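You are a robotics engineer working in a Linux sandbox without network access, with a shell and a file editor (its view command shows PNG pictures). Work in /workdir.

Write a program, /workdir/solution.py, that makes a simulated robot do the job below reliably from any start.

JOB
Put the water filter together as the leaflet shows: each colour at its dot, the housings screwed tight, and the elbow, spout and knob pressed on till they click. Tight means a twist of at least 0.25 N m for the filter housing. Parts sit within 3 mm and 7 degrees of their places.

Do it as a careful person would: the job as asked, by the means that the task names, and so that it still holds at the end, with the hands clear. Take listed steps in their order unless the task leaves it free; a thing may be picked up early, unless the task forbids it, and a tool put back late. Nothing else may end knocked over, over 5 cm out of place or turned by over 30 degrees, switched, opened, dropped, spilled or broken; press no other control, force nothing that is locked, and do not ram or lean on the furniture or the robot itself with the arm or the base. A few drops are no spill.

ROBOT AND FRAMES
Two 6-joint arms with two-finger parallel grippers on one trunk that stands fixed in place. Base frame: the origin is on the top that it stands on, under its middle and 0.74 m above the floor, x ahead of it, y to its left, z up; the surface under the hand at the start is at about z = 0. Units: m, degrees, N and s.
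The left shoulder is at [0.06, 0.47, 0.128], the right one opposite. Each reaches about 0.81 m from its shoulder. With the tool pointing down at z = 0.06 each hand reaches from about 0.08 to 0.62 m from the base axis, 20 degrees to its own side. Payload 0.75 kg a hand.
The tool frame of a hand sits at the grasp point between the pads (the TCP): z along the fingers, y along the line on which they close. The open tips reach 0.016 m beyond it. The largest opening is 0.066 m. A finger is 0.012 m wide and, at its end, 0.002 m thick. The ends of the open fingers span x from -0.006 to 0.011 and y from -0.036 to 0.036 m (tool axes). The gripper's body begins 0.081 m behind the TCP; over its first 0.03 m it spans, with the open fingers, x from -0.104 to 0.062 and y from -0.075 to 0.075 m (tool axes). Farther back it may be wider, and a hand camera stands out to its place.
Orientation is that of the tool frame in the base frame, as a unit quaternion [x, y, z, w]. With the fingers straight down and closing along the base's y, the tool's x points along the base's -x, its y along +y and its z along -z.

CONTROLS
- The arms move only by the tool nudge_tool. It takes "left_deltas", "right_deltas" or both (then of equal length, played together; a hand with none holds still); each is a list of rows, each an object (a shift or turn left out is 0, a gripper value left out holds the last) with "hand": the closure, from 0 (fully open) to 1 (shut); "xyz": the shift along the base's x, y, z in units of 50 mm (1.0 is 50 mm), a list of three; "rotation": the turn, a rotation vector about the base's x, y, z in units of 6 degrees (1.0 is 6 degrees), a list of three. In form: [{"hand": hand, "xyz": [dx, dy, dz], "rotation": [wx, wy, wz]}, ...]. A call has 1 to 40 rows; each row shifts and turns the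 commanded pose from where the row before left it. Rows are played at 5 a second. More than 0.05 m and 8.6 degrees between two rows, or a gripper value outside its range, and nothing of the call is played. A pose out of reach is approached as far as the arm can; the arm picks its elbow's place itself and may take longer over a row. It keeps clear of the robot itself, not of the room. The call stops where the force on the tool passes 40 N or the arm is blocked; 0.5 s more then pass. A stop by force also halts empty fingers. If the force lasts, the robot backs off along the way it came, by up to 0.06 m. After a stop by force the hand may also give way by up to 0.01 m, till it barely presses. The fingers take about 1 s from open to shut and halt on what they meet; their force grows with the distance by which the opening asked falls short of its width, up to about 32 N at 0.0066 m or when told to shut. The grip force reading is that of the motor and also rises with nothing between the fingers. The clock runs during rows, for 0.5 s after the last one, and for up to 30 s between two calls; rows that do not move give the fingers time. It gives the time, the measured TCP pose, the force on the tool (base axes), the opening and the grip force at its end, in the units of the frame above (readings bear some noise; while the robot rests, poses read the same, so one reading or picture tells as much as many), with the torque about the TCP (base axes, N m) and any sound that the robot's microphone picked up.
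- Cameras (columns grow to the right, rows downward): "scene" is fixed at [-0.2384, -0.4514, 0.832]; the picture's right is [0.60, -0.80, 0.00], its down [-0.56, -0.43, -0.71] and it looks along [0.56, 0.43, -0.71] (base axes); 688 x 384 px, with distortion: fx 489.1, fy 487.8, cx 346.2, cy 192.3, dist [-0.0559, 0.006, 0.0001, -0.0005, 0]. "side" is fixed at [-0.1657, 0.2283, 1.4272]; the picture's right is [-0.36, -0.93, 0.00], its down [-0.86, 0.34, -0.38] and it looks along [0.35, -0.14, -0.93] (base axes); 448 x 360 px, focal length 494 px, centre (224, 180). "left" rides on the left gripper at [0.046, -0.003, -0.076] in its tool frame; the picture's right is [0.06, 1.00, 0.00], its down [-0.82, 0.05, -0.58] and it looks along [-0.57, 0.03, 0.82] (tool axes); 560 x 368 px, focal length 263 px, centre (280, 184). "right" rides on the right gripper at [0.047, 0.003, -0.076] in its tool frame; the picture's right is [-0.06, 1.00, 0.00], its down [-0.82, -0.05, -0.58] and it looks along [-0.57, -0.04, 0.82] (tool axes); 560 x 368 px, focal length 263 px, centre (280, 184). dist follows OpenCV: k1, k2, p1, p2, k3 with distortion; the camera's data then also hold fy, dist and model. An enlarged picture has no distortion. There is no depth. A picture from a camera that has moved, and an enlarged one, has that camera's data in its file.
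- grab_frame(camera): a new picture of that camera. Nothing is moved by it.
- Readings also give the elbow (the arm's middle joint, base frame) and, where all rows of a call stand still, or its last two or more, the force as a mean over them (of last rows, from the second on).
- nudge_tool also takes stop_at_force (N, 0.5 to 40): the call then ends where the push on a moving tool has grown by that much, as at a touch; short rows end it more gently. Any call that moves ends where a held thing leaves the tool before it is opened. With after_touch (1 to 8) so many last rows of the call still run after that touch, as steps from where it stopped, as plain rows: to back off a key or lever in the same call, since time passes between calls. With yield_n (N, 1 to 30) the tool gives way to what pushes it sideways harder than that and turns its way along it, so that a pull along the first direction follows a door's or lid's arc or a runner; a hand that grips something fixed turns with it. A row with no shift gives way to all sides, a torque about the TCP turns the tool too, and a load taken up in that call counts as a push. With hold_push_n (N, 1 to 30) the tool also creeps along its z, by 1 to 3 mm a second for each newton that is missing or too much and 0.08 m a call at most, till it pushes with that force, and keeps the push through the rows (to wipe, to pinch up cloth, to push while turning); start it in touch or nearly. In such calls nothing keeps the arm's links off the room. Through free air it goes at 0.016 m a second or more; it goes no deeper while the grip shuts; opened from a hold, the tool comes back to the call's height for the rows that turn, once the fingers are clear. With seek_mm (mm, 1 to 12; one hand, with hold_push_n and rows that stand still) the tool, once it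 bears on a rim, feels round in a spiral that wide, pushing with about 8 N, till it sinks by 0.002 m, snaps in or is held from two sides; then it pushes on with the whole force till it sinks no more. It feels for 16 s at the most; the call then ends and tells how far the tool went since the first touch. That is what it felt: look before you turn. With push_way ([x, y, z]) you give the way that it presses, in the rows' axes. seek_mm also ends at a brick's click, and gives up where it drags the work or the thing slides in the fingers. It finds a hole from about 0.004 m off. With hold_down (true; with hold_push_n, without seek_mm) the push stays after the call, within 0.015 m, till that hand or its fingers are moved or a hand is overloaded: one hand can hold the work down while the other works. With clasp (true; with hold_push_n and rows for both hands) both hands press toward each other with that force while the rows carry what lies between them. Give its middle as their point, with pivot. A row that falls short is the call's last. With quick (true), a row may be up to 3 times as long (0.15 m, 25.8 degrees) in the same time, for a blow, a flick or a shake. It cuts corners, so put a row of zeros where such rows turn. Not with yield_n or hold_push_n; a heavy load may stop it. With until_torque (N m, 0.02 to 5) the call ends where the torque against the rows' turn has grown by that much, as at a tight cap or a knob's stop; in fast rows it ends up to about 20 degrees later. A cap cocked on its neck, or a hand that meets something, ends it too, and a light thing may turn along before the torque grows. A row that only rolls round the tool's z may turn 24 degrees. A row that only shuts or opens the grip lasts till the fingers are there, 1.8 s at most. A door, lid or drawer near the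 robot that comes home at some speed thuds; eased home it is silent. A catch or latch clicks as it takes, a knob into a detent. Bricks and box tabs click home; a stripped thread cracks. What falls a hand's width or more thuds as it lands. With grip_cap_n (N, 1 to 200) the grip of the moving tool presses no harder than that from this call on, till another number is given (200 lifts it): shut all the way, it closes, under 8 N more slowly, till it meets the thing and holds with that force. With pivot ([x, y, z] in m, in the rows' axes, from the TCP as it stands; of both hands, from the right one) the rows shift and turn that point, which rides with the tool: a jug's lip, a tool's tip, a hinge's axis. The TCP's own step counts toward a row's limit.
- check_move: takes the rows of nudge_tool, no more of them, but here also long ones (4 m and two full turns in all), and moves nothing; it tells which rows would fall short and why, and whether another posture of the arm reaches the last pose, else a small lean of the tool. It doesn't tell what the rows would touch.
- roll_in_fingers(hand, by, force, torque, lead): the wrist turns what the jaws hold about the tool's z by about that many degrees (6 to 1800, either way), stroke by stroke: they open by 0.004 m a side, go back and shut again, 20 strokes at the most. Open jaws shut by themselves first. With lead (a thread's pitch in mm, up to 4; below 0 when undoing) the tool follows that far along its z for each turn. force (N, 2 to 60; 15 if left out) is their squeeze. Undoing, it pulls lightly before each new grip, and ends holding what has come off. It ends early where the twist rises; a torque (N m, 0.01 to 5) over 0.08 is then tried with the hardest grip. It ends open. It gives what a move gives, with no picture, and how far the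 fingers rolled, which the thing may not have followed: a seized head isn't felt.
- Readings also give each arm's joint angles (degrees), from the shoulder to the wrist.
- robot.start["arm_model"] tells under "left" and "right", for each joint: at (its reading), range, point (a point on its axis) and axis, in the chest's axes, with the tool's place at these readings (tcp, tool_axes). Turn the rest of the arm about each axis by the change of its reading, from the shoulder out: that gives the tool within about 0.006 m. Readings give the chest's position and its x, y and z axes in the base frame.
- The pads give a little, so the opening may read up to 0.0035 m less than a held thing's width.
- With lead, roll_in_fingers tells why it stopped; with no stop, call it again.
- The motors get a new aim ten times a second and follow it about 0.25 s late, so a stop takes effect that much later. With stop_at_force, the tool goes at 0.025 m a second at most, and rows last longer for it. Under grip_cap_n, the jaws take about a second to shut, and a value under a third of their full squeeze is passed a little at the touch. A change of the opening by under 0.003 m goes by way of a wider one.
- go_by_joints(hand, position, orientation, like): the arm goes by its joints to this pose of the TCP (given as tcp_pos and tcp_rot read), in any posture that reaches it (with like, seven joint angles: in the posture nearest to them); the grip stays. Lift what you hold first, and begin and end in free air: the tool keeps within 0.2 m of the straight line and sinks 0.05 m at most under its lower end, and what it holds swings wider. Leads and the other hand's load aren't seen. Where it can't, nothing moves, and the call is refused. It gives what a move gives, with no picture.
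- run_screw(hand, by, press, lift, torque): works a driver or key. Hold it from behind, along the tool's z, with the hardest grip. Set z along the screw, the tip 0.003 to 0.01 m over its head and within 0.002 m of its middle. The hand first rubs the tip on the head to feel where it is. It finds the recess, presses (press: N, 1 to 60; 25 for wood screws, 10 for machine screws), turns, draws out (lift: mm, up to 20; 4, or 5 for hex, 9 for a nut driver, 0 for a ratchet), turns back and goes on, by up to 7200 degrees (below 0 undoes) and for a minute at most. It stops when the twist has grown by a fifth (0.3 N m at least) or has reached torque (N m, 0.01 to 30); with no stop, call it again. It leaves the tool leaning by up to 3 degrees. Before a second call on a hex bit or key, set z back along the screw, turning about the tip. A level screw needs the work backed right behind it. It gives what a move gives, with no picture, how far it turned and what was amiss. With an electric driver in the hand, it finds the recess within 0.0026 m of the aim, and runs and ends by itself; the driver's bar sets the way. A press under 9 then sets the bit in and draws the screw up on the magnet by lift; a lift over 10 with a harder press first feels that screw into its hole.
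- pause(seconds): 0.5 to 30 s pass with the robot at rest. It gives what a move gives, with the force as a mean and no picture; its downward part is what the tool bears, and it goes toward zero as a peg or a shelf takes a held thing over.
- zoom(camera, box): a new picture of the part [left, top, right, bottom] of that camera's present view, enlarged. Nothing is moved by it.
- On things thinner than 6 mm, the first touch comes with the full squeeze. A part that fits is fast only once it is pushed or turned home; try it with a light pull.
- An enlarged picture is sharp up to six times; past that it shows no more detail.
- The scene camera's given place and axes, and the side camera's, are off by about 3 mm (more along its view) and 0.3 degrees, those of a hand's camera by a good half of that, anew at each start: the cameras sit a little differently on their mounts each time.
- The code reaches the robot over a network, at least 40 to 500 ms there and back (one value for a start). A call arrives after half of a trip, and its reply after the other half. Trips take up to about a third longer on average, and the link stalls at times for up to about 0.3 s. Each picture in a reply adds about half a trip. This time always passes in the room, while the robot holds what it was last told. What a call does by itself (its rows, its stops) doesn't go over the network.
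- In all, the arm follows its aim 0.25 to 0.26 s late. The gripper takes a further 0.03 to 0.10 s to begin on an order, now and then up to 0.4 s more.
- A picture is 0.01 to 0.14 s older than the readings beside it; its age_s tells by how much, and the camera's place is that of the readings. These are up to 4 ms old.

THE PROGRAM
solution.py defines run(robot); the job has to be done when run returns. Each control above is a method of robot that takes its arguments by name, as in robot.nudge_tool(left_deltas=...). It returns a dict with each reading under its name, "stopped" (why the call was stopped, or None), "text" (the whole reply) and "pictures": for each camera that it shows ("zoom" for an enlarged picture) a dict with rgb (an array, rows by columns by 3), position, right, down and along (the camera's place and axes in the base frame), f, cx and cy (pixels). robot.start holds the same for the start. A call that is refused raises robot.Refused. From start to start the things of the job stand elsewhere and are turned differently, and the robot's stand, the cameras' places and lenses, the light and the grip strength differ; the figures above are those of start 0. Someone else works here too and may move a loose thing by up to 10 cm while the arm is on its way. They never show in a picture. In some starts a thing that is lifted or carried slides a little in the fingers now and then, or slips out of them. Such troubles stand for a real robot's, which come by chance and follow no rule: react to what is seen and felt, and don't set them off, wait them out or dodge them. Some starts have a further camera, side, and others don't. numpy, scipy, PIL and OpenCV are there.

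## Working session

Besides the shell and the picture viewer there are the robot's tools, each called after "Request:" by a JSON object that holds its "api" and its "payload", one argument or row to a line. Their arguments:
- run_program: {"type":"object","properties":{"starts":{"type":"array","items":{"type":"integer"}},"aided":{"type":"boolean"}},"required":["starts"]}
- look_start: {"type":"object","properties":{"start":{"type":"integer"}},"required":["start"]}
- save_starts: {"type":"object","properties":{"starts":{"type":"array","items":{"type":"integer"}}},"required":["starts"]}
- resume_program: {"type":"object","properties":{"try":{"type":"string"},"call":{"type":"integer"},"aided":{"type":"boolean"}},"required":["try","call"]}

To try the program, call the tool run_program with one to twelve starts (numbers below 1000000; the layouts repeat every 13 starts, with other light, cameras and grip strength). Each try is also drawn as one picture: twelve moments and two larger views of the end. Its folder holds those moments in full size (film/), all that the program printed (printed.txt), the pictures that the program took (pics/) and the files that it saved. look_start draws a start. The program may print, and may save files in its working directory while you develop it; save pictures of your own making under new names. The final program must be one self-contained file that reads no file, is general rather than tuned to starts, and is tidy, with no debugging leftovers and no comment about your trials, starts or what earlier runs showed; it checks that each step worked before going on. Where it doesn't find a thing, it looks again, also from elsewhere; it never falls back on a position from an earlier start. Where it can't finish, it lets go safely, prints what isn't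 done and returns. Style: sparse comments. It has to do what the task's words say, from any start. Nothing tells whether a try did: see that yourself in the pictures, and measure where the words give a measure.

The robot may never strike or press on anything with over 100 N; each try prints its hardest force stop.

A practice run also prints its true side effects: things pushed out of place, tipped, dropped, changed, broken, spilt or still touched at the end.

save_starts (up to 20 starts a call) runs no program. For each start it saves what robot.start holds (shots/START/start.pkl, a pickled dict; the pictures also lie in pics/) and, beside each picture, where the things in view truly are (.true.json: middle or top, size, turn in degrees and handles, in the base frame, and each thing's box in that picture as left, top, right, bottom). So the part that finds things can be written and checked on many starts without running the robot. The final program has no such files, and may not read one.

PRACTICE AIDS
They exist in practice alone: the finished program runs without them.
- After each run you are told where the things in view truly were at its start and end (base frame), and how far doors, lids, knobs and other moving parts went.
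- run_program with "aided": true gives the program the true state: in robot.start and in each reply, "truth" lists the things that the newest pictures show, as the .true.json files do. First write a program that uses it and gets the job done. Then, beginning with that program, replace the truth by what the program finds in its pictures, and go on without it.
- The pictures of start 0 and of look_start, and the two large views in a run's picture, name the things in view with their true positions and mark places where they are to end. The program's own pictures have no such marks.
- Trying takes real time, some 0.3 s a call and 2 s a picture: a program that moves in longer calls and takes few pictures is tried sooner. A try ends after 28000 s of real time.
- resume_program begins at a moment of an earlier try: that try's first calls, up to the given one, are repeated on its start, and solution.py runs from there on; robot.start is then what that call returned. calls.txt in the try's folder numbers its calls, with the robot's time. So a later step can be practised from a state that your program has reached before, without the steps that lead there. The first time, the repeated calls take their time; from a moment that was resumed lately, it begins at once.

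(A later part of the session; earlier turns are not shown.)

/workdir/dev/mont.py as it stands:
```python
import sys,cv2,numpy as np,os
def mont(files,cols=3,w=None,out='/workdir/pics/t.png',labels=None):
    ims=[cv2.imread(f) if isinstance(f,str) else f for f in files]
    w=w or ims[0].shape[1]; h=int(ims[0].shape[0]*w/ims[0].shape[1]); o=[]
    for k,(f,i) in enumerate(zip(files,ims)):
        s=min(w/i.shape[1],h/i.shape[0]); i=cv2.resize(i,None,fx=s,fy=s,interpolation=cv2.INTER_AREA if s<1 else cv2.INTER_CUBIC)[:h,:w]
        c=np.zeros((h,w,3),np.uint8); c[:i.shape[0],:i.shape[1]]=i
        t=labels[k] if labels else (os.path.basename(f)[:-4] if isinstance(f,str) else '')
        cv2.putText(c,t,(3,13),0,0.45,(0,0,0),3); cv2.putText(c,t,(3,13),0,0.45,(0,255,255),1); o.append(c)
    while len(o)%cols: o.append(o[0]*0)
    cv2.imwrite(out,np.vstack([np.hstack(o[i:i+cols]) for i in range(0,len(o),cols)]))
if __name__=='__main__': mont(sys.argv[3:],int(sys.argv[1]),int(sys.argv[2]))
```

```bash
cd /workdir; grep -v "^{" runs/005_start1/out.txt | grep -vE " None |^ZOOM|^LEAF" | cut -c1-330; cd runs/005_start1/pics; python3 /workdir/dev/mont.py 4 400 $(for n in 019 022 026 029 033 036 040 043 047 050 054 057 068 071 075 078 082 085; do echo ${n}_zoom.png; done) ../../005_start5/pics/0{19,22}_zoom.png ../../005_start4/pics/0{19,22,26,29}_zoom.png
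```

```text
27 18.0 left stopped in row 6 (left hand): the arm was blocked (upper arm on something outside); the commanded pose is now the measured one [0.1361 0.2046 0.128 ] lag [ 14.1 -37.7   8. ] [21.1  5.9  0.8] F [-0.2, 0.8, -1.9] T [-0.03, -0.02, 0.05] gap 0.0661 0.1 [74.2, -26.5, 0.0, 138.3, -0.2, 45.3, 0.2] ['the left upper arm lean
30 19.3 left stopped in row 3 (left hand): the arm was blocked (upper arm on something outside); the commanded pose is now the measured one [0.1396 0.2144 0.1357] lag [-160.4 -235.6 -164.3] [-13.1 -15.3 -70.1] F [-0.3, -0.5, 1.6] T [0.04, 0.06, 0.03] gap 0.0661 0.1 [71.7, -26.5, 0.0, 135.6, 1.8, 52.0, 0.0] ['the left upper arm l
31 21.3 left stopped in row 7 (left hand): the force on the tool passed its limit at 40 N (the readings are from after the stop); the commanded pose is now the measured one [0.255  0.0506 0.0314] lag [-203.7 -180.9 -131.7] [-18.7  -7.  -63.4] F [2.2, -4.0, 1.2] T [0.23, 0.04, -0.06] gap 0.0656 0.1 [59.7, 20.9, 0.0, 102.9, 18.2, 
58 46.4 left stopped in row 5 (left hand): the arm was blocked; the commanded pose is now the measured one [0.1314 0.2352 0.0934] lag [-168.6 -214.8 -206.6] [-12.3 -14.4 -71.7] F [0.9, -1.5, 0.8] T [0.01, 0.01, -0.06] gap 0.0661 0.1 [71.9, -26.5, 0.0, 144.2, 2.1, 44.7, -1.7] ['the left upper arm leant on something, up to 32 N', 
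59 48.4 left stopped in row 8 (left hand): the force on the tool passed its limit at 47 N (the readings are from after the stop); the commanded pose is now the measured one [0.0439 0.1152 0.0181] lag [-110.6 -130.7 -161. ] [-16.8   1.9 -48.9] F [0.7, 1.5, 3.6] T [0.22, 0.13, -0.17] gap 0.0661 0.0 [87.6, 6.3, 0.0, 128.1, 16.6, 32
62 49.9 left stopped in row 3 (left hand): the force on the tool passed its limit at 59 N (the readings are from after the stop); the commanded pose is now the measured one [0.0462 0.1243 0.0217] lag [ -72.2 -207.2  -98.3] [ 17.4  -9.1 -43.4] F [0.2, 0.7, 1.0] T [-0.01, 0.07, 0.0] gap 0.0661 0.1 [90.8, -0.2, 0.0, 140.9, 14.3, 10[ WARN:0@0.007] global loadsave.cpp:275 findDecoder imread_('019_zoom.png'): can't open/read file: check file path/integrity
[ WARN:0@0.007] global loadsave.cpp:275 findDecoder imread_('022_zoom.png'): can't open/read file: check file path/integrity
[ WARN:0@0.007] global loadsave.cpp:275 findDecoder imread_('026_zoom.png'): can't open/read file: check file path/integrity
[ WARN:0@0.007] global loadsave.cpp:275 findDecoder imread_('029_zoom.png'): can't open/read file: check file path/integrity
[ WARN:0@0.007] global loadsave.cpp:275 findDecoder imread_('033_zoom.png'): can't open/read file: check file path/integrity
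[ WARN:0@0.013] global loadsave.cpp:275 findDecoder imread_('040_zoom.png'): can't open/read file: check file path/integrity
[ WARN:0@0.013] global loadsave.cpp:275 findDecoder imread_('043_zoom.png'): can't open/read file: check file path/integrity
[ WARN:0@0.018] global loadsave.cpp:275 findDecoder imread_('050_zoom.png'): can't open/read file: check file path/integrity
[ WARN:0@0.018] global loadsave.cpp:275 findDecoder imread_('054_zoom.png'): can't open/read file: check file path/integrity
[ WARN:0@0.018] global loadsave.cpp:275 findDecoder imread_('057_zoom.png'): can't open/read file: check file path/integrity
[ WARN:0@0.029] global loadsave.cpp:275 findDecoder imread_('075_zoom.png'): can't open/read file: check file path/integrity
[ WARN:0@0.029] global loadsave.cpp:275 findDecoder imread_('078_zoom.png'): can't open/read file: check file path/integrity
[ WARN:0@0.029] global loadsave.cpp:275 findDecoder imread_('082_zoom.png'): can't open/read file: check file path/integrity
[ WARN:0@0.034] global loadsave.cpp:275 findDecoder imread_('../../005_start5/pics/019_zoom.png'): can't open/read file: check file path/integrity
[ WARN:0@0.035] global loadsave.cpp:275 findDecoder imread_('../../005_start5/pics/022_zoom.png'): can't open/read file: check file path/integrity
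[ WARN:0@0.035] global loadsave.cpp:275 findDecoder imread_('../../005_start4/pics/019_zoom.png'): can't open/read file: check file path/integrity
[ WARN:0@0.035] global loadsave.cpp:275 findDecoder imread_('../../005_start4/pics/022_zoom.png'): can't open/read file: check file path/integrity
[ WARN:0@0.035] global loadsave.cpp:275 findDecoder imread_('../../005_start4/pics/026_zoom.png'): can't open/read file: check file path/integrity
[ WARN:0@0.035] global loadsave.cpp:275 findDecoder imread_('../../005_start4/pics/029_zoom.png'): can't open/read file: check file path/integrity
Traceback (most recent call last):
  File "/workdir/dev/mont.py", line 12, in <module>
    if __name__=='__main__': mont(sys.argv[3:],int(sys.argv[1]),int(sys.argv[2]))
                             ~~~~^^^^^^^^^^^^^^^^^^^^^^^^^^^^^^^^^^^^^^^^^^^^^^^^
  File "/workdir/dev/mont.py", line 4, in mont
    w=w or ims[0].shape[1]; h=int(ims[0].shape[0]*w/ims[0].shape[1]); o=[]
                                  ^^^^^^^^^^^^
AttributeError: 'NoneType' object has no attribute 'shape'
```

View /workdir/pics/t.png

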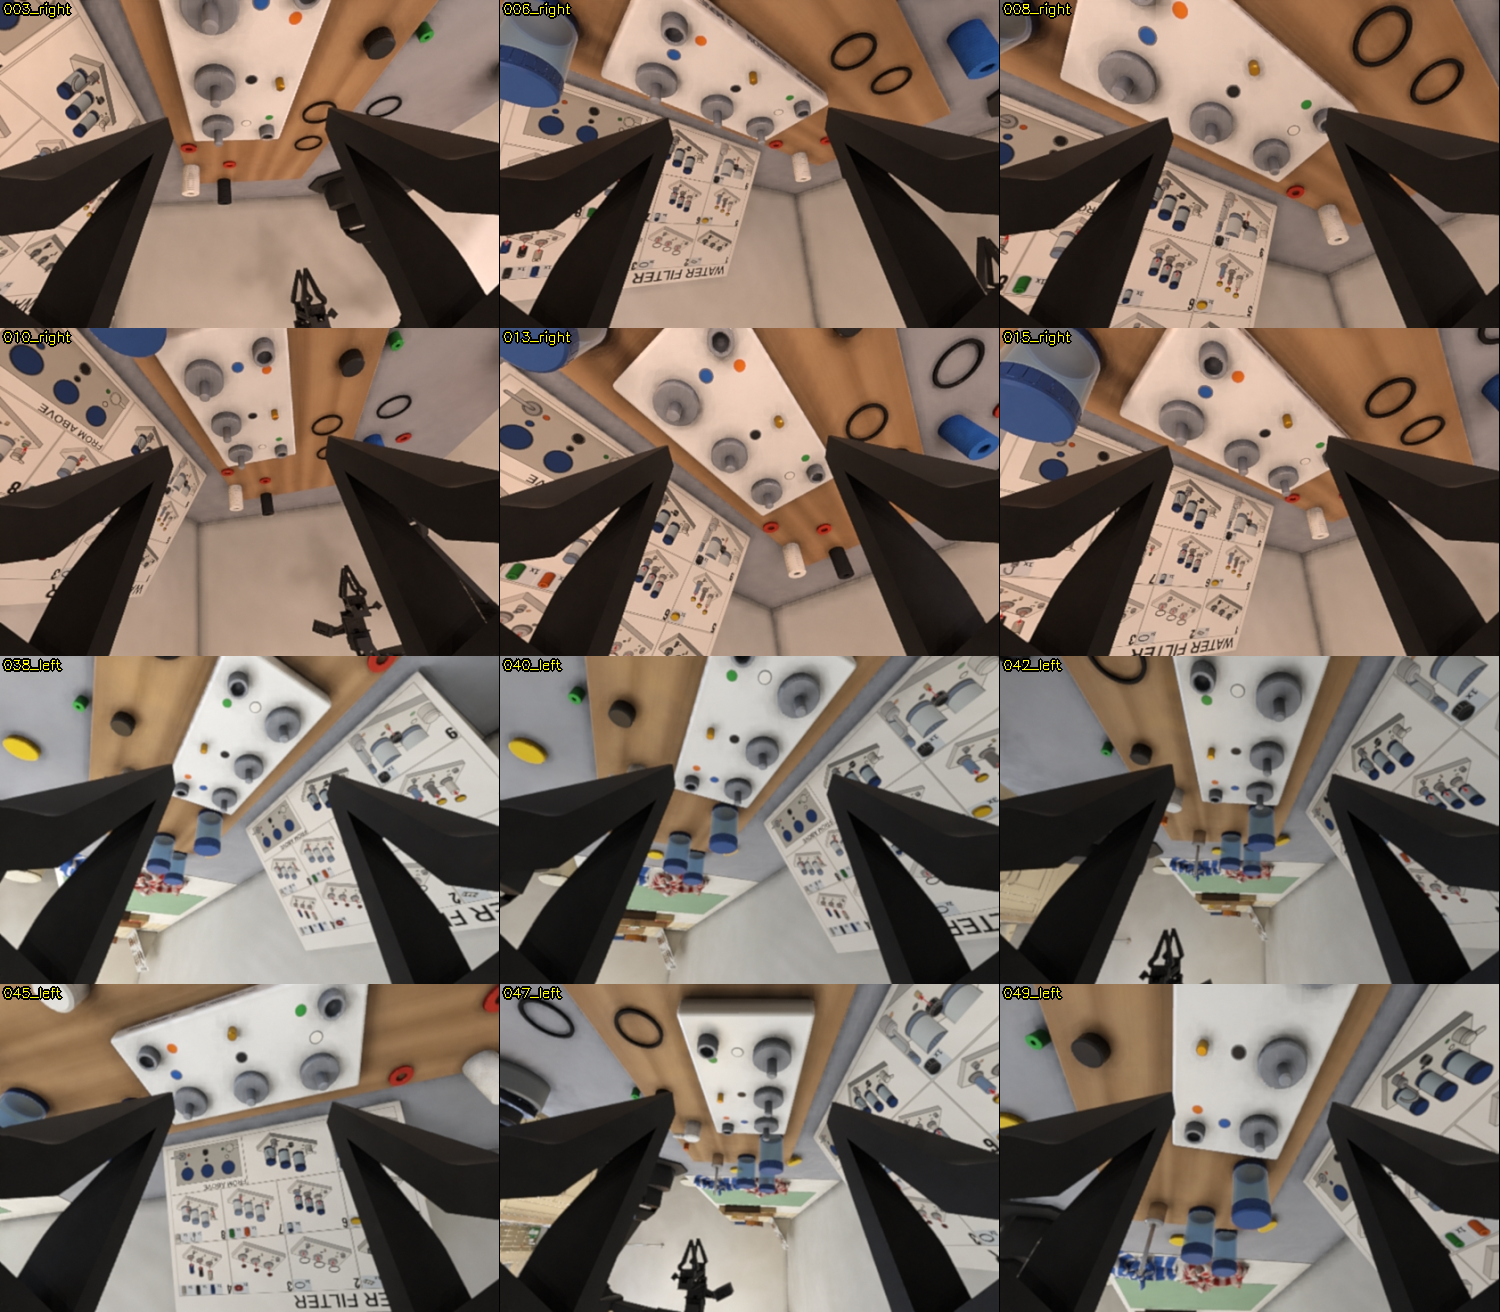

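```bash
cd /workdir
cd runs/005_start1/pics; Z=($(ls *_zoom.png)); echo ${#Z[@]}; python3 /workdir/dev/mont.py 4 400 ${Z[@]:12:12} ${Z[@]:26:6} $(ls ../../005_start5/pics/*_zoom.png | tail -2) $(ls ../../005_start4/pics/*_zoom.png | tail -4); cp /workdir/pics/t.png /workdir/pics/t1.png;  python3 /workdir/dev/mont.py 3 560 ${Z[@]:32:6}; python3 -c "
import cv2; i=cv2.imread('/workdir/pics/t.png'); cv2.imwrite('/workdir/pics/t.png',i[::-1,::-1])"
```

```text
38
```

View /workdir/pics/t1.png

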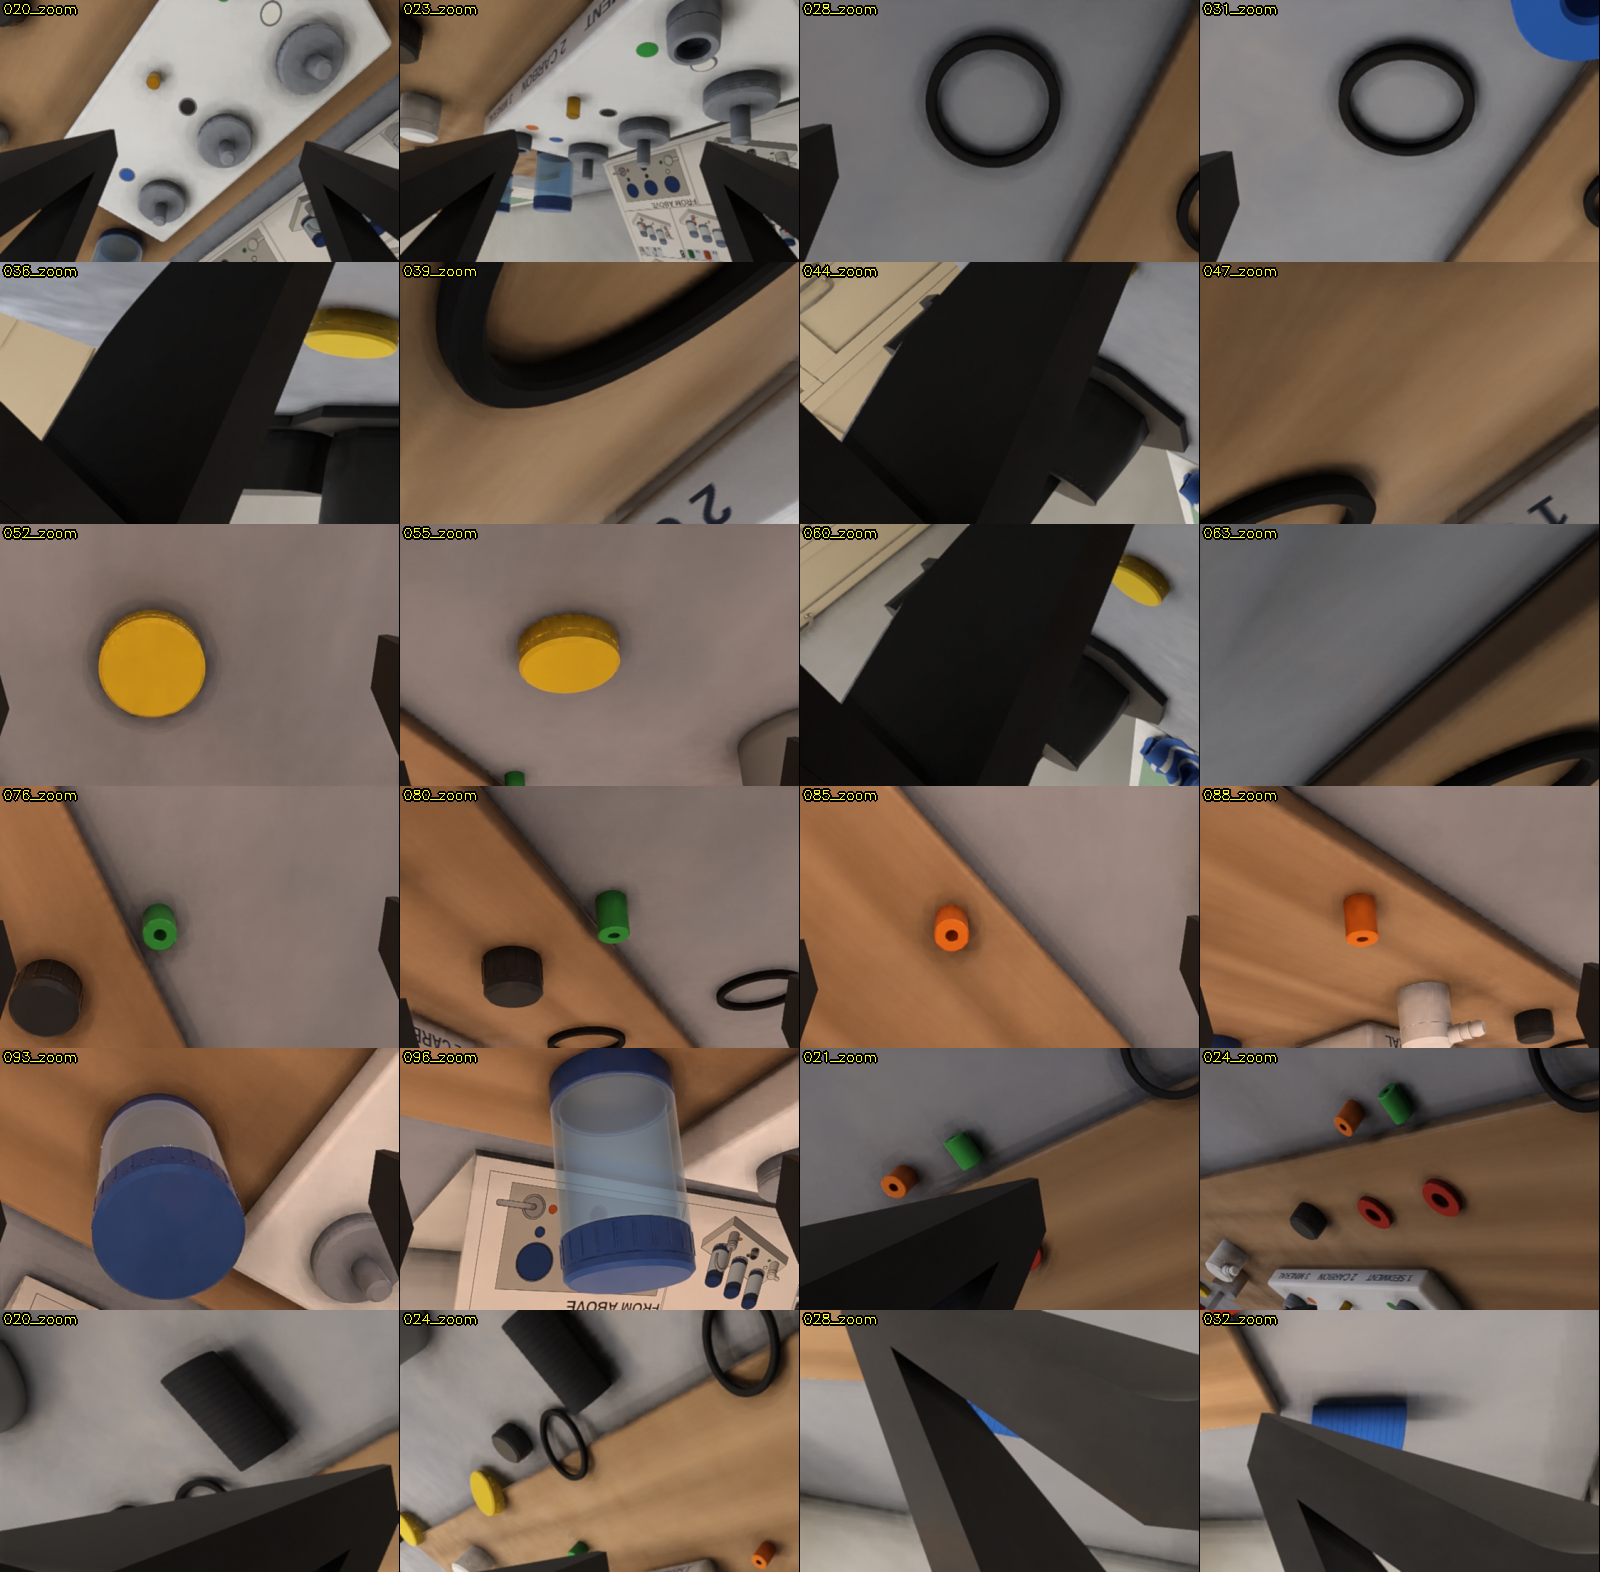

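View /workdir/pics/t.png

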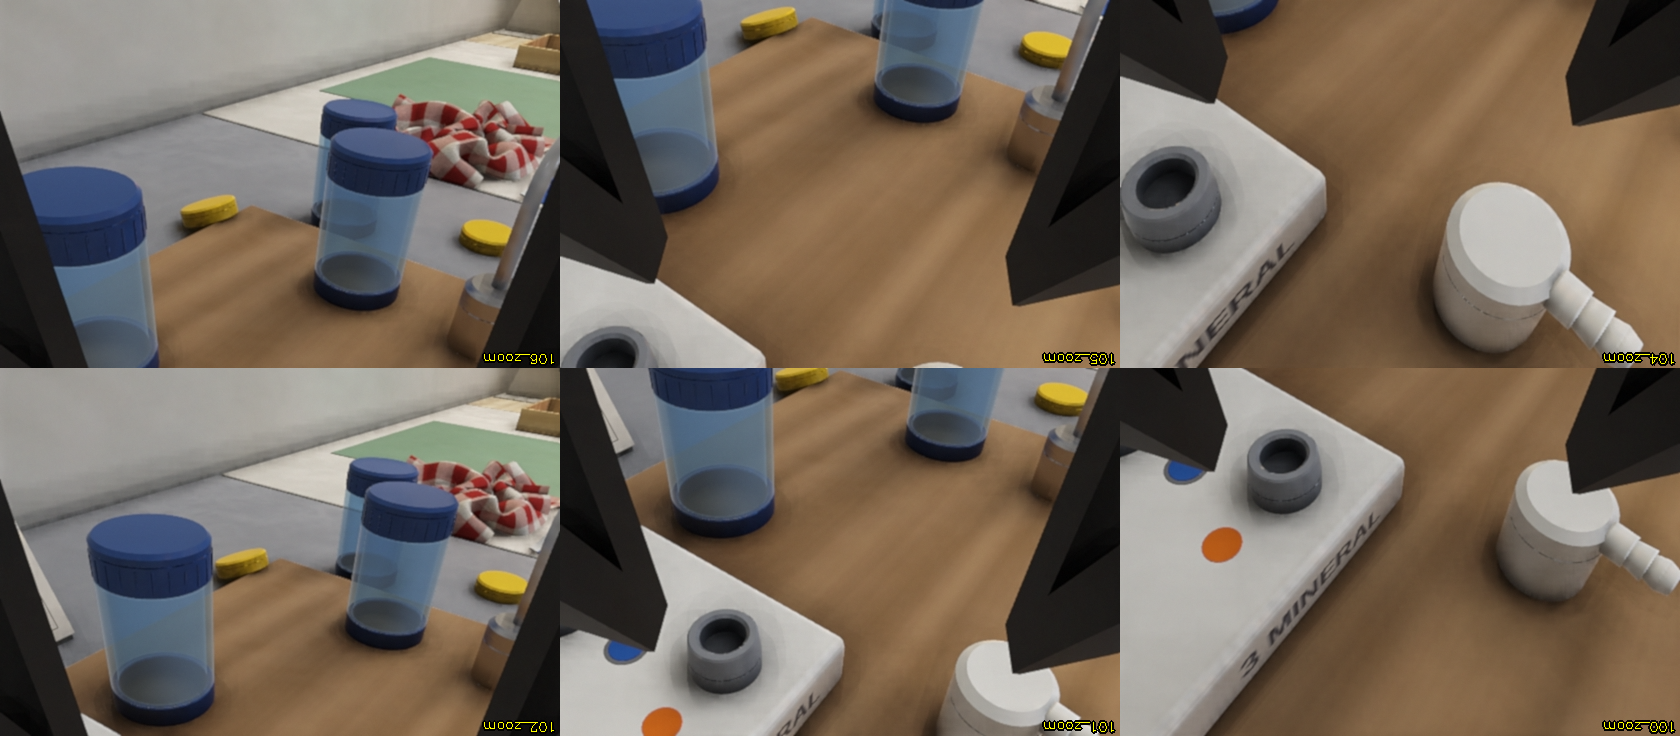

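```bash
cd /workdir; for s in 4 5; do grep -v "^{" runs/005_start$s/out.txt | cut -c1-420 | head -4; done; python3 - <<'E'
import json,numpy as np
c=json.load(open('runs/002_start1/pics/006_zoom.json'))
def bp(u,v,z):
    d=np.array(c['along'])+np.array(c['right'])*(u-c['cx'])/c['f']+np.array(c['down'])*(v-764-c['cy'])/c['f']
    p=np.array(c['position']); q=p+d*(z-p[2])/d[2]
    return np.round([-(q[1]-0.015)*1e3,(q[0]-0.405)*1e3],1)
for z in (0.032,0.036,0.04):
    print(z,[bp(*p,z).tolist() for p in [(120,972),(433,780),(564,884),(248,1098)]])
    print('  dots',[bp(*p,z).tolist() for p in [(252,1001),(299,1019),(356,933),(453,870),(470,905)]])
print('spigot',[bp(*p,0.074).tolist() for p in [(208,932),(313,866),(412,805)]])
for z in (0.048,0.052,0.056): print('boss',z,[bp(*p,z).tolist() for p in [(212,952),(316,885),(413,823),(262,1028),(501,872),(386,946)]])
print('bottom corner',bp(251,1117,0.012))
E
```

```text
1 3.3 left None [0.199  0.5406 0.3571] lag [-1.  -9.4  7.1] [-2.5  0.6 -1.1] F [-3.1, -13.8, -9.1] T [0.81, -0.25, 0.24] gap 0.0661 0.0 [-29.4, -30.9, 0.0, 92.8, 2.2, 119.8, -29.6] 
2 5.2 right None [ 0.2484 -0.5481  0.3493] lag [-1.6  1.9 -0.7] [ 0.7  0.3 -0.3] F [-1.4, 0.3, -3.1] T [-0.04, -0.05, -0.05] gap 0.0662 0.1 [-23.0, -24.0, 0.0, 89.9, 0.5, 114.8, -22.5] 
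17 10.4 left stopped in row 7 (left hand): the arm was blocked (upper arm on something outside); the commanded pose is now the measured one [0.1638 0.4136 0.2864] lag [ 61.  214.1 120.3] [-0.6  1.7 51.2] F [-1.2, -1.1, -2.0] T [-0.04, -0.05, 0.05] gap 0.0661 0.0 [25.7, -43.4, 0.0, 114.1, 1.8, 110.0, -3.5] ['the left upper arm leant on something, up to 66 N', 'hardest press of base, trunk or arm so far: 64 N', 'stops 
ZOOM 19 carbon cartridge
1 3.2 left None [0.2006 0.5399 0.3537] lag [  0.6 -10.1   3.7] [-2.7  0.3 -1.6] F [-4.1, -16.2, -8.4] T [1.0, -0.3, 0.08] gap 0.066 0.0 [-29.2, -31.1, 0.0, 93.9, 2.4, 118.9, -29.7] 
2 5.3 right None [ 0.2515 -0.5472  0.3472] lag [ 1.5  2.8 -2.8] [ 0.5  0.3 -0.3] F [-2.1, 1.1, -2.5] T [-0.03, -0.02, -0.05] gap 0.0661 0.0 [-22.3, -23.8, 0.0, 90.2, 0.4, 114.2, -21.8] 
17 11.8 left stopped in row 6 (left hand): the arm was blocked (upper arm on something outside); the commanded pose is now the measured one [0.1896 0.4027 0.2545] lag [ 12.6 136.   99.4] [-1.   1.1 30.4] F [0.0, 0.3, -2.5] T [0.02, -0.05, 0.08] gap 0.066 0.0 [25.4, -40.1, 0.0, 118.9, 1.6, 101.5, -4.1] ['the left upper arm leant on something, up to 58 N', 'hardest press of base, trunk or arm so far: 45 N', 'stops so f
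ZOOM 19 flow limiter
0.032 [[-125.9, 64.7], [141.6, 62.9], [139.6, -75.4], [-126.0, -73.4]]
  dots [[-77.8, -13.4], [-64.9, -45.6], [7.9, -13.6], [93.1, -14.1], [80.0, -46.3]]
0.036 [[-127.3, 61.4], [139.0, 59.6], [137.0, -78.1], [-127.4, -76.1]]
  dots [[-79.4, -16.4], [-66.6, -48.5], [5.9, -16.6], [90.7, -17.0], [77.6, -49.1]]
0.04 [[-128.7, 58.1], [136.3, 56.3], [134.3, -80.8], [-128.8, -78.7]]
  dots [[-81.1, -19.3], [-68.3, -51.3], [3.8, -19.5], [88.2, -20.0], [75.2, -51.9]]
spigot [[-81.4, 19.8], [3.0, 20.0], [87.4, 19.4]]
boss 0.048 [[-78.6, 25.2], [7.3, 26.0], [92.8, 26.6], [-93.0, -46.9], [105.7, -49.3], [6.8, -47.4]]
boss 0.052 [[-80.3, 22.0], [5.3, 22.9], [90.3, 23.4], [-94.6, -49.7], [103.2, -52.1], [4.7, -50.2]]
boss 0.056 [[-81.9, 18.8], [3.2, 19.7], [87.8, 20.2], [-96.2, -52.6], [100.7, -55.0], [2.7, -53.1]]
bottom corner [-126.2  -72.9]
```

```bash
cd /workdir; python3 - <<'E'
import cv2,numpy as np
a=cv2.imread('runs/005_start1/pics/023_zoom.png')[::-1,::-1]
b=cv2.imread('runs/005_start1/pics/020_zoom.png')[::-1,::-1]
c=cv2.imread('runs/005_start1/pics/104_zoom.png')[::-1,::-1]
d=cv2.imread('runs/002_start1/z_base.png')
f=lambda i:cv2.resize(i,(760,600),interpolation=cv2.INTER_CUBIC)
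cv2.imwrite('pics/t.png',np.vstack([np.hstack([f(a[120:368,0:314]),f(b[170:368,0:250])]),np.hstack([f(c[110:284,0:220]),f(d[130:320,130:370])])]))
E
```

```text
(no output)
```

View /workdir/pics/t.png

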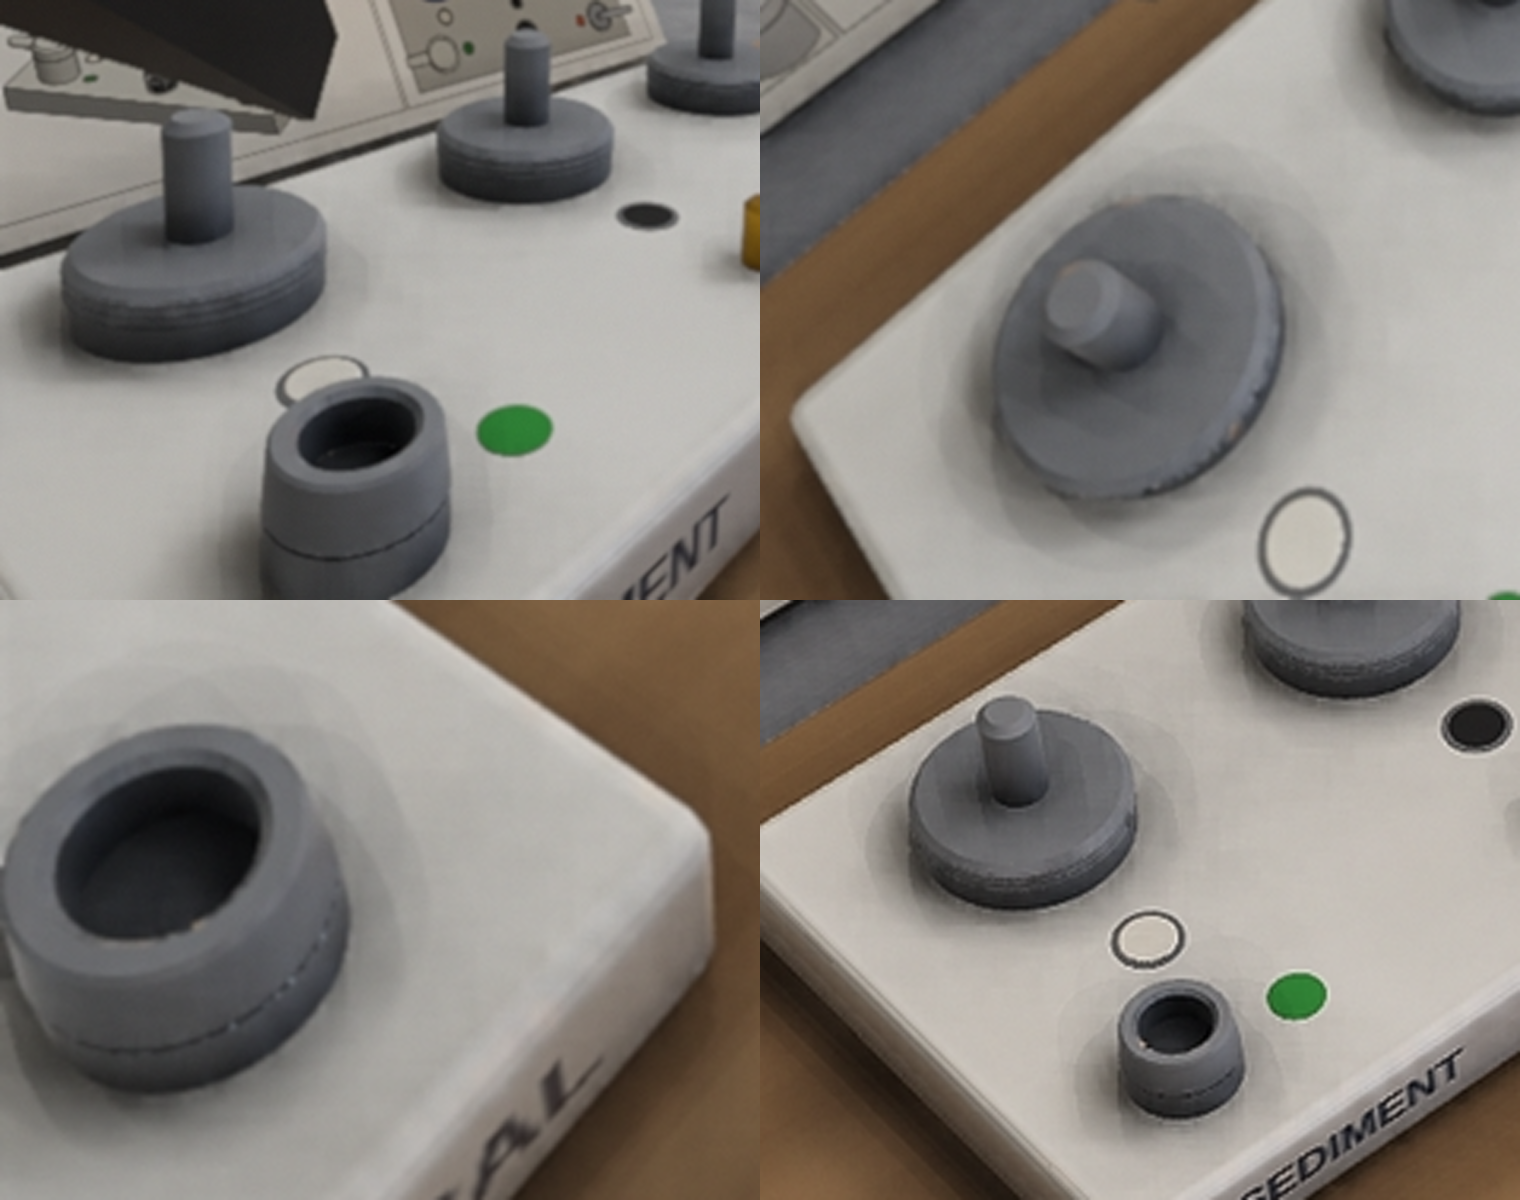

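```bash
cd /workdir; cat > dev/v0.py <<'E'
import numpy as np, cv2, json, pickle, glob
from scipy.spatial.transform import Rotation as Rot
cv2.setNumThreads(1)
def pose(R=None,p=(0,0,0)):
    T=np.eye(4); T[:3,3]=p
    if R is not None: T[:3,:3]=R
    return T
def inv(T): return pose(T[:3,:3].T,-T[:3,:3].T@T[:3,3])
def app(T,P): return np.asarray(P)@T[:3,:3].T+T[:3,3]
def rotv(v): return cv2.Rodrigues(np.asarray(v,float))[0]
def logr(R): return Rot.from_matrix(R).as_rotvec()
def unit(v): return v/(np.linalg.norm(v,axis=-1,keepdims=True)+1e-12)
class View:
    def __init__(s,p):
        img=p['rgb']; s.f,s.cx,s.cy=p['f'],p['cx'],p['cy']
        if 'dist' in p:
            K=np.array([[s.f,0,s.cx],[0,p.get('fy',s.f),s.cy],[0,0,1]]); N=K.copy(); N[1,1]=s.f
            img=cv2.undistort(img,K,np.array(p['dist'],float),None,N)
        s.rgb=img; s.img=img.astype(np.float32); s.h,s.w=img.shape[:2]
        u,_,v=np.linalg.svd(np.array([p['right'],p['down'],p['along']]).T); s.T=pose(u@v,p['position'])
    def px(s,P): return P[...,:2]/P[...,2:]*s.f+[s.cx-.5,s.cy-.5]
    def ray(s,uv): uv=np.asarray(uv,float); return np.concatenate([(uv-[s.cx-.5,s.cy-.5])/s.f,np.ones(uv.shape[:-1]+(1,))],-1)
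    def at(s,uv): return cv2.remap(s.img,uv[...,0].astype(np.float32),uv[...,1].astype(np.float32),cv2.INTER_LINEAR,borderMode=cv2.BORDER_REPLICATE)
def load(path):
    p=json.load(open(path[:-4]+'.json')); p['rgb']=cv2.imread(path)[:,:,::-1].copy(); return View(p)
WHITE=(188,187,182); GREY=(102,103,108); WOOD=(140,100,62)
G0=dict(t=24,bx=85,by=26,br=21.5,bh=38,bc=1.5,sr=5.7,sh=62,sc=1.2,dy=-10,dr=7.5,gx=72,gy=-42,gr=6.5,px=100,py=-44,pr=12,pr2=11,ph=40,pb=7.6,ky=-44,kr=4.5,kh=40,X=135,Y=70)
def base(g):
    # cones: x,y,z0,z1,r0,r1,hole,top colour,side shade
    c=[];t=g['t']
    for i,col in zip((-1,0,1),((195,190,175),(30,30,30),(40,85,160))):
        x=i*g['bx']
        c+=[(x,g['by'],t,g['bh']-g['bc'],g['br'],g['br'],0,*GREY,.6),(x,g['by'],g['bh']-g['bc'],g['bh'],g['br'],g['br']-g['bc'],0,*GREY,.95),
            (x,g['by'],g['bh'],g['sh']-g['sc'],g['sr'],g['sr'],0,*GREY,.7),(x,g['by'],g['sh']-g['sc'],g['sh'],g['sr'],g['sr']-g['sc'],0,*GREY,1)]
        if i>=0: c+=[(x,g['dy'],t,t+.2,g['dr'],g['dr'],0,*((np.array(col)*2+80)/3),1)]
    for i,col in ((-1,(45,135,50)),(1,(200,90,25))):
        c+=[(i*g['gx'],g['gy'],t,t+.2,g['gr'],g['gr'],0,*col,1),(i*g['px'],g['py'],t,t+7,g['pr'],g['pr'],0,*GREY,.65),(i*g['px'],g['py'],t+7,g['ph'],g['pr'],g['pr2'],g['pb'],*GREY,.85)]
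    c+=[(0,g['ky'],t,g['kh'],g['kr'],g['kr'],0,165,120,35,.75)]
    c=np.array(c,float); c[:,:7]*=1e-3
    return dict(cones=c,box=np.array([g['X'],g['Y'],t])*1e-3)
def cast(B,o,D):
    c=B['cones']; n=len(D); ox=o[0]-c[:,0]; oy=o[1]-c[:,1]; dx,dy,dz=D[:,:1],D[:,1:2],D[:,2:]
    k=(c[:,5]-c[:,4])/(c[:,3]-c[:,2]); r=c[:,4]+k*(o[2]-c[:,2])
    a=dx*dx+dy*dy-(k*dz)**2; b=ox*dx+oy*dy-r*k*dz; cc=ox*ox+oy*oy-r*r; q=b*b-a*cc
    with np.errstate(all='ignore'):
        ts=(-b-np.sqrt(q))/a; z=o[2]+ts*dz; ts=np.where((q>0)&(z>c[:,2])&(z<c[:,3])&(ts>0),ts,9)
        up=o[2]>c[:,3]; tt=(np.where(up,c[:,3],c[:,2])-o[2])/dz; rr=np.hypot(ox+tt*dx,oy+tt*dy); tt=np.where((rr<np.where(up,c[:,5],c[:,4]))&(tt>0),tt,9)
    shade=np.where(ts<tt,c[:,10],np.where(rr<c[:,6],.3,1)); t=np.minimum(ts,tt); i=t.argmin(1); j=np.arange(n)
    t=t[j,i]; col=c[i,7:10]*shade[j,i][:,None]
    if 'box' in B:
        hi=B['box']; lo=np.array([-hi[0],-hi[1],0]); t0=np.minimum((lo-o)/D,(hi-o)/D); t1=np.maximum((lo-o)/D,(hi-o)/D).min(1); tb=t0.max(1)
        hit=(tb<t1)&(tb>0)&(tb<t); t=np.where(hit,tb,t); col[hit]=np.outer(np.where(t0.argmax(1)==2,1,.68),WHITE)[hit]
    return t,col
def contour(B,o,nc=28,nl=5):
    c=B['cones']; a=np.linspace(0,2*np.pi,nc,endpoint=False); u=np.stack([np.cos(a),np.sin(a),0*a],1); tg=np.stack([-np.sin(a),np.cos(a),0*a],1); P=[];T=[]
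    for x,y,z0,z1,r0,r1,hole in c[:,:7]:
        for z,r in ((z1,r1),(z0,r0),(z1,hole)):
            if r>0 and not(z==z0 and z1-z0<.002): P.append([x,y,z]+r*u); T.append(tg)
        if z1-z0>.003:
            d=np.hypot(o[0]-x,o[1]-y); b=np.arctan2(o[1]-y,o[0]-x); w=np.arccos(np.clip((r0+(r1-r0)*(o[2]-z0)/(z1-z0))/d,-1,1))
            for e in (b+w,b-w):
                v=np.array([np.cos(e),np.sin(e),0]); p0=[x,y,z0]+r0*v; p1=[x,y,z1]+r1*v
                P.append(p0+np.outer((np.arange(nl)+.5)/nl,p1-p0)); T.append(np.tile(unit(p1-p0),(nl,1)))
    if 'box' in B:
        X,Y,t=B['box']; k=np.array([[X,Y,t],[-X,Y,t],[-X,-Y,t],[X,-Y,t]])-[0,0,.001]
        for i in range(4):
            p0,p1=k[i],k[(i+1)%4]; m=24 if i%2==0 else 12; P.append(p0+np.outer(np.linspace(.06,.94,m),p1-p0)); T.append(np.tile(unit(p1-p0),(m,1)))
    return np.vstack(P),np.vstack(T)
def edges(v,B,T,bg=WOOD):
    o=inv(T)[:3,3]; P,Tg=contour(B,o); Pc=app(T,P); uv=v.px(Pc); t=unit(v.px(app(T,P+1e-4*Tg))-uv); n=np.stack([t[:,1],-t[:,0]],1)
    ok=(Pc[:,2]>.03)&(uv>4).all(1)&(uv<[v.w-5,v.h-5]).all(1); idx=np.flatnonzero(ok); P,uv,n,z=P[ok],uv[ok],n[ok],Pc[ok,2]
    s=np.maximum(1.0,v.f*.0004/z)[:,None]
    (t0,c0),(t1,c1),(t2,c2),(t3,c3)=[cast(B,o,v.ray(uv+k*s*n)@T[:3,:3]) for k in (-.15,.15,-2,2)]
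    for tt,c in ((t0,c0),(t1,c1),(t2,c2),(t3,c3)): c[tt>5]=bg
    e=c1-c0; m=np.linalg.norm(e,axis=1); ok=(np.abs(np.minimum(t0,t1)-z)<.004)&(m>35)&(np.linalg.norm(c3-c2-e,axis=1)<.45*m)
    return idx[ok],P[ok],uv[ok],n[ok],c0[ok],c1[ok]
def match(a,b,c0,c1):
    e=c1-c0; m=np.linalg.norm(e,axis=-1); g=b-a; along=(g*e).sum(-1)/m; cos=np.clip(along/(np.linalg.norm(g,axis=-1)+4),0,1)
    dark=(np.minimum(a.max(-1)-np.minimum(45,.5*c0.max(-1)),b.max(-1)-np.minimum(45,.5*c1.max(-1)))>0)
    return np.clip(along/m,0,.8)/.8*cos**2*dark,along
def shift(v,uv,n,c0,c1,R,step):
    g=np.arange(-R,R+1,step); S=np.stack(np.meshgrid(g,g),-1).reshape(-1,2); k=slice(None,None,max(1,len(uv)//150))
    p=uv[k,None]+S; d=n[k,None]*step
    sc=match(v.at(p-d),v.at(p+d),c0[k,None],c1[k,None])[0].mean(0); i=sc.argmax(); return S[i],sc[i]
def search(v,uv,n,c0,c1,R):
    t=np.arange(-R-2,R+3); I=v.at(uv[:,None]+t[None,:,None]*n[:,None]); sc,_=match(I[:,:-4],I[:,4:],c0[:,None],c1[:,None]); t=t[2:-2]
    g=((I[:,3:-1]-I[:,1:-3])*unit(c1-c0)[:,None]).sum(-1); pk=np.zeros_like(sc); pk[:,1:-1]=(g[:,1:-1]>=g[:,:-2])&(g[:,1:-1]>g[:,2:])
    w=sc*pk*np.exp(-.7*(t/R)**2); i=np.clip(w.argmax(1),1,len(t)-2); j=np.arange(len(uv)); a,b,c=g[j,i-1],g[j,i],g[j,i+1]
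    return t[i]+np.clip(.5*(a-c)/(a-2*b+c-1e-6),-.6,.6),(sc*pk)[j,i]
def fit(v,B,T,R0=40):
    _,P,uv,n,c0,c1=edges(v,B,T); S,sc=shift(v,uv,n,c0,c1,R0,3); T=pose(rotv([-S[1]/v.f,S[0]/v.f,0]))@T
    for R in (12,8,8,5,3,3):
        idx,P,uv,n,c0,c1=edges(v,B,T); d,w=search(v,uv,n,c0,c1,R); tgt=((uv+d[:,None]*n)*n).sum(1); w=w*(w>.25)
        for it in range(5):
            Pc=app(T,P); r=tgt-(v.px(Pc)*n).sum(1); gP=np.c_[n,-(n*Pc[:,:2]).sum(1)/Pc[:,2]]*(v.f/Pc[:,2:]); J=np.c_[gP,np.cross(Pc,gP)]
            W=w/(1+(r/(R/5))**2)**2; x=np.linalg.solve((J.T*W)@J+np.diag([1e4]*3+[1e2]*3),(J.T*W)@r); T=pose(rotv(x[3:]),x[:3])@T
    good=(w>0)&(np.abs(r)<1)
    return T,dict(idx=idx,uv=uv,n=n,tgt=tgt,w=w,r=r,good=good,S=S)
def draw(v,f,k=1):
    im=cv2.resize(v.rgb[:,:,::-1],None,fx=k,fy=k,interpolation=cv2.INTER_CUBIC)
    for p,g in zip(f['uv'],f['good']): cv2.circle(im,tuple(np.round((p+.5)*k-.5).astype(int)),1,(0,255,0) if g else (0,0,255),-1)
    return im
E
cat > dev/cal1.py <<'E'
from v0 import *
from mont import mont
import time
W=pose(Rot.from_euler('z',-90,degrees=True).as_matrix(),[.405,.015,.012]); B=base(G0); ims=[]
for f in sorted(glob.glob('/workdir/runs/004_start1/pics/*_[lr]*t.png'))[2::3]:
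    v=load(f); t=time.time(); T,ft=fit(v,B,inv(v.T)@W); C=W@inv(T)
    print(f[-14:],ft['S'],ft['good'].sum(),len(ft['good']),np.round((C-v.T)[:3,3]*1e3,1),np.round(np.degrees(logr(C[:3,:3]@v.T[:3,:3].T)),2),round(time.time()-t,2)); ims.append(draw(v,ft,2)[:400,200:1000])
mont(ims[:6],2,800)
E
cd dev; python3 cal1.py
```

```text
/003_right.png [ -7 -19] 282 479 [-9.  -3.4 -3.9] [ 4.75 -1.    0.82] 0.08
/010_right.png [-10 -16] 436 668 [-7.3 -0.3 -8.7] [ 4.5  -0.89  1.1 ] 0.09
/017_right.png [-4 14] 391 662 [ 4.8 -9.7 -5.3] [1.27 3.97 0.88] 0.08
/024_right.png [-10 -16] 357 578 [-6.  -0.9 -7.2] [ 4.38 -0.39  0.82] 0.07
/031_right.png [-16  -4] 334 589 [ -5.4  -4.9 -10.6] [3.88 0.53 1.49] 0.07
s/040_left.png [-7 -1] 339 563 [ -5.3  -3.3 -19.9] [-1.28 -2.95  0.78] 0.06
s/047_left.png [-4 14] 381 637 [-13.1  -9.1 -18.7] [ 1.52 -2.21  1.67] 0.06
s/054_left.png [-7  2] 304 590 [-14.2  -2.3 -20.2] [-1.55 -4.47  1.46] 0.07
s/061_left.png [-4 -4] 307 557 [ -2.4  -6.1 -16.3] [-0.92 -2.54  0.22] 0.07
s/068_left.png [-10   5] 263 522 [-16.3  -5.6  -2. ] [ 1.03 -5.08  1.96] 0.08
```

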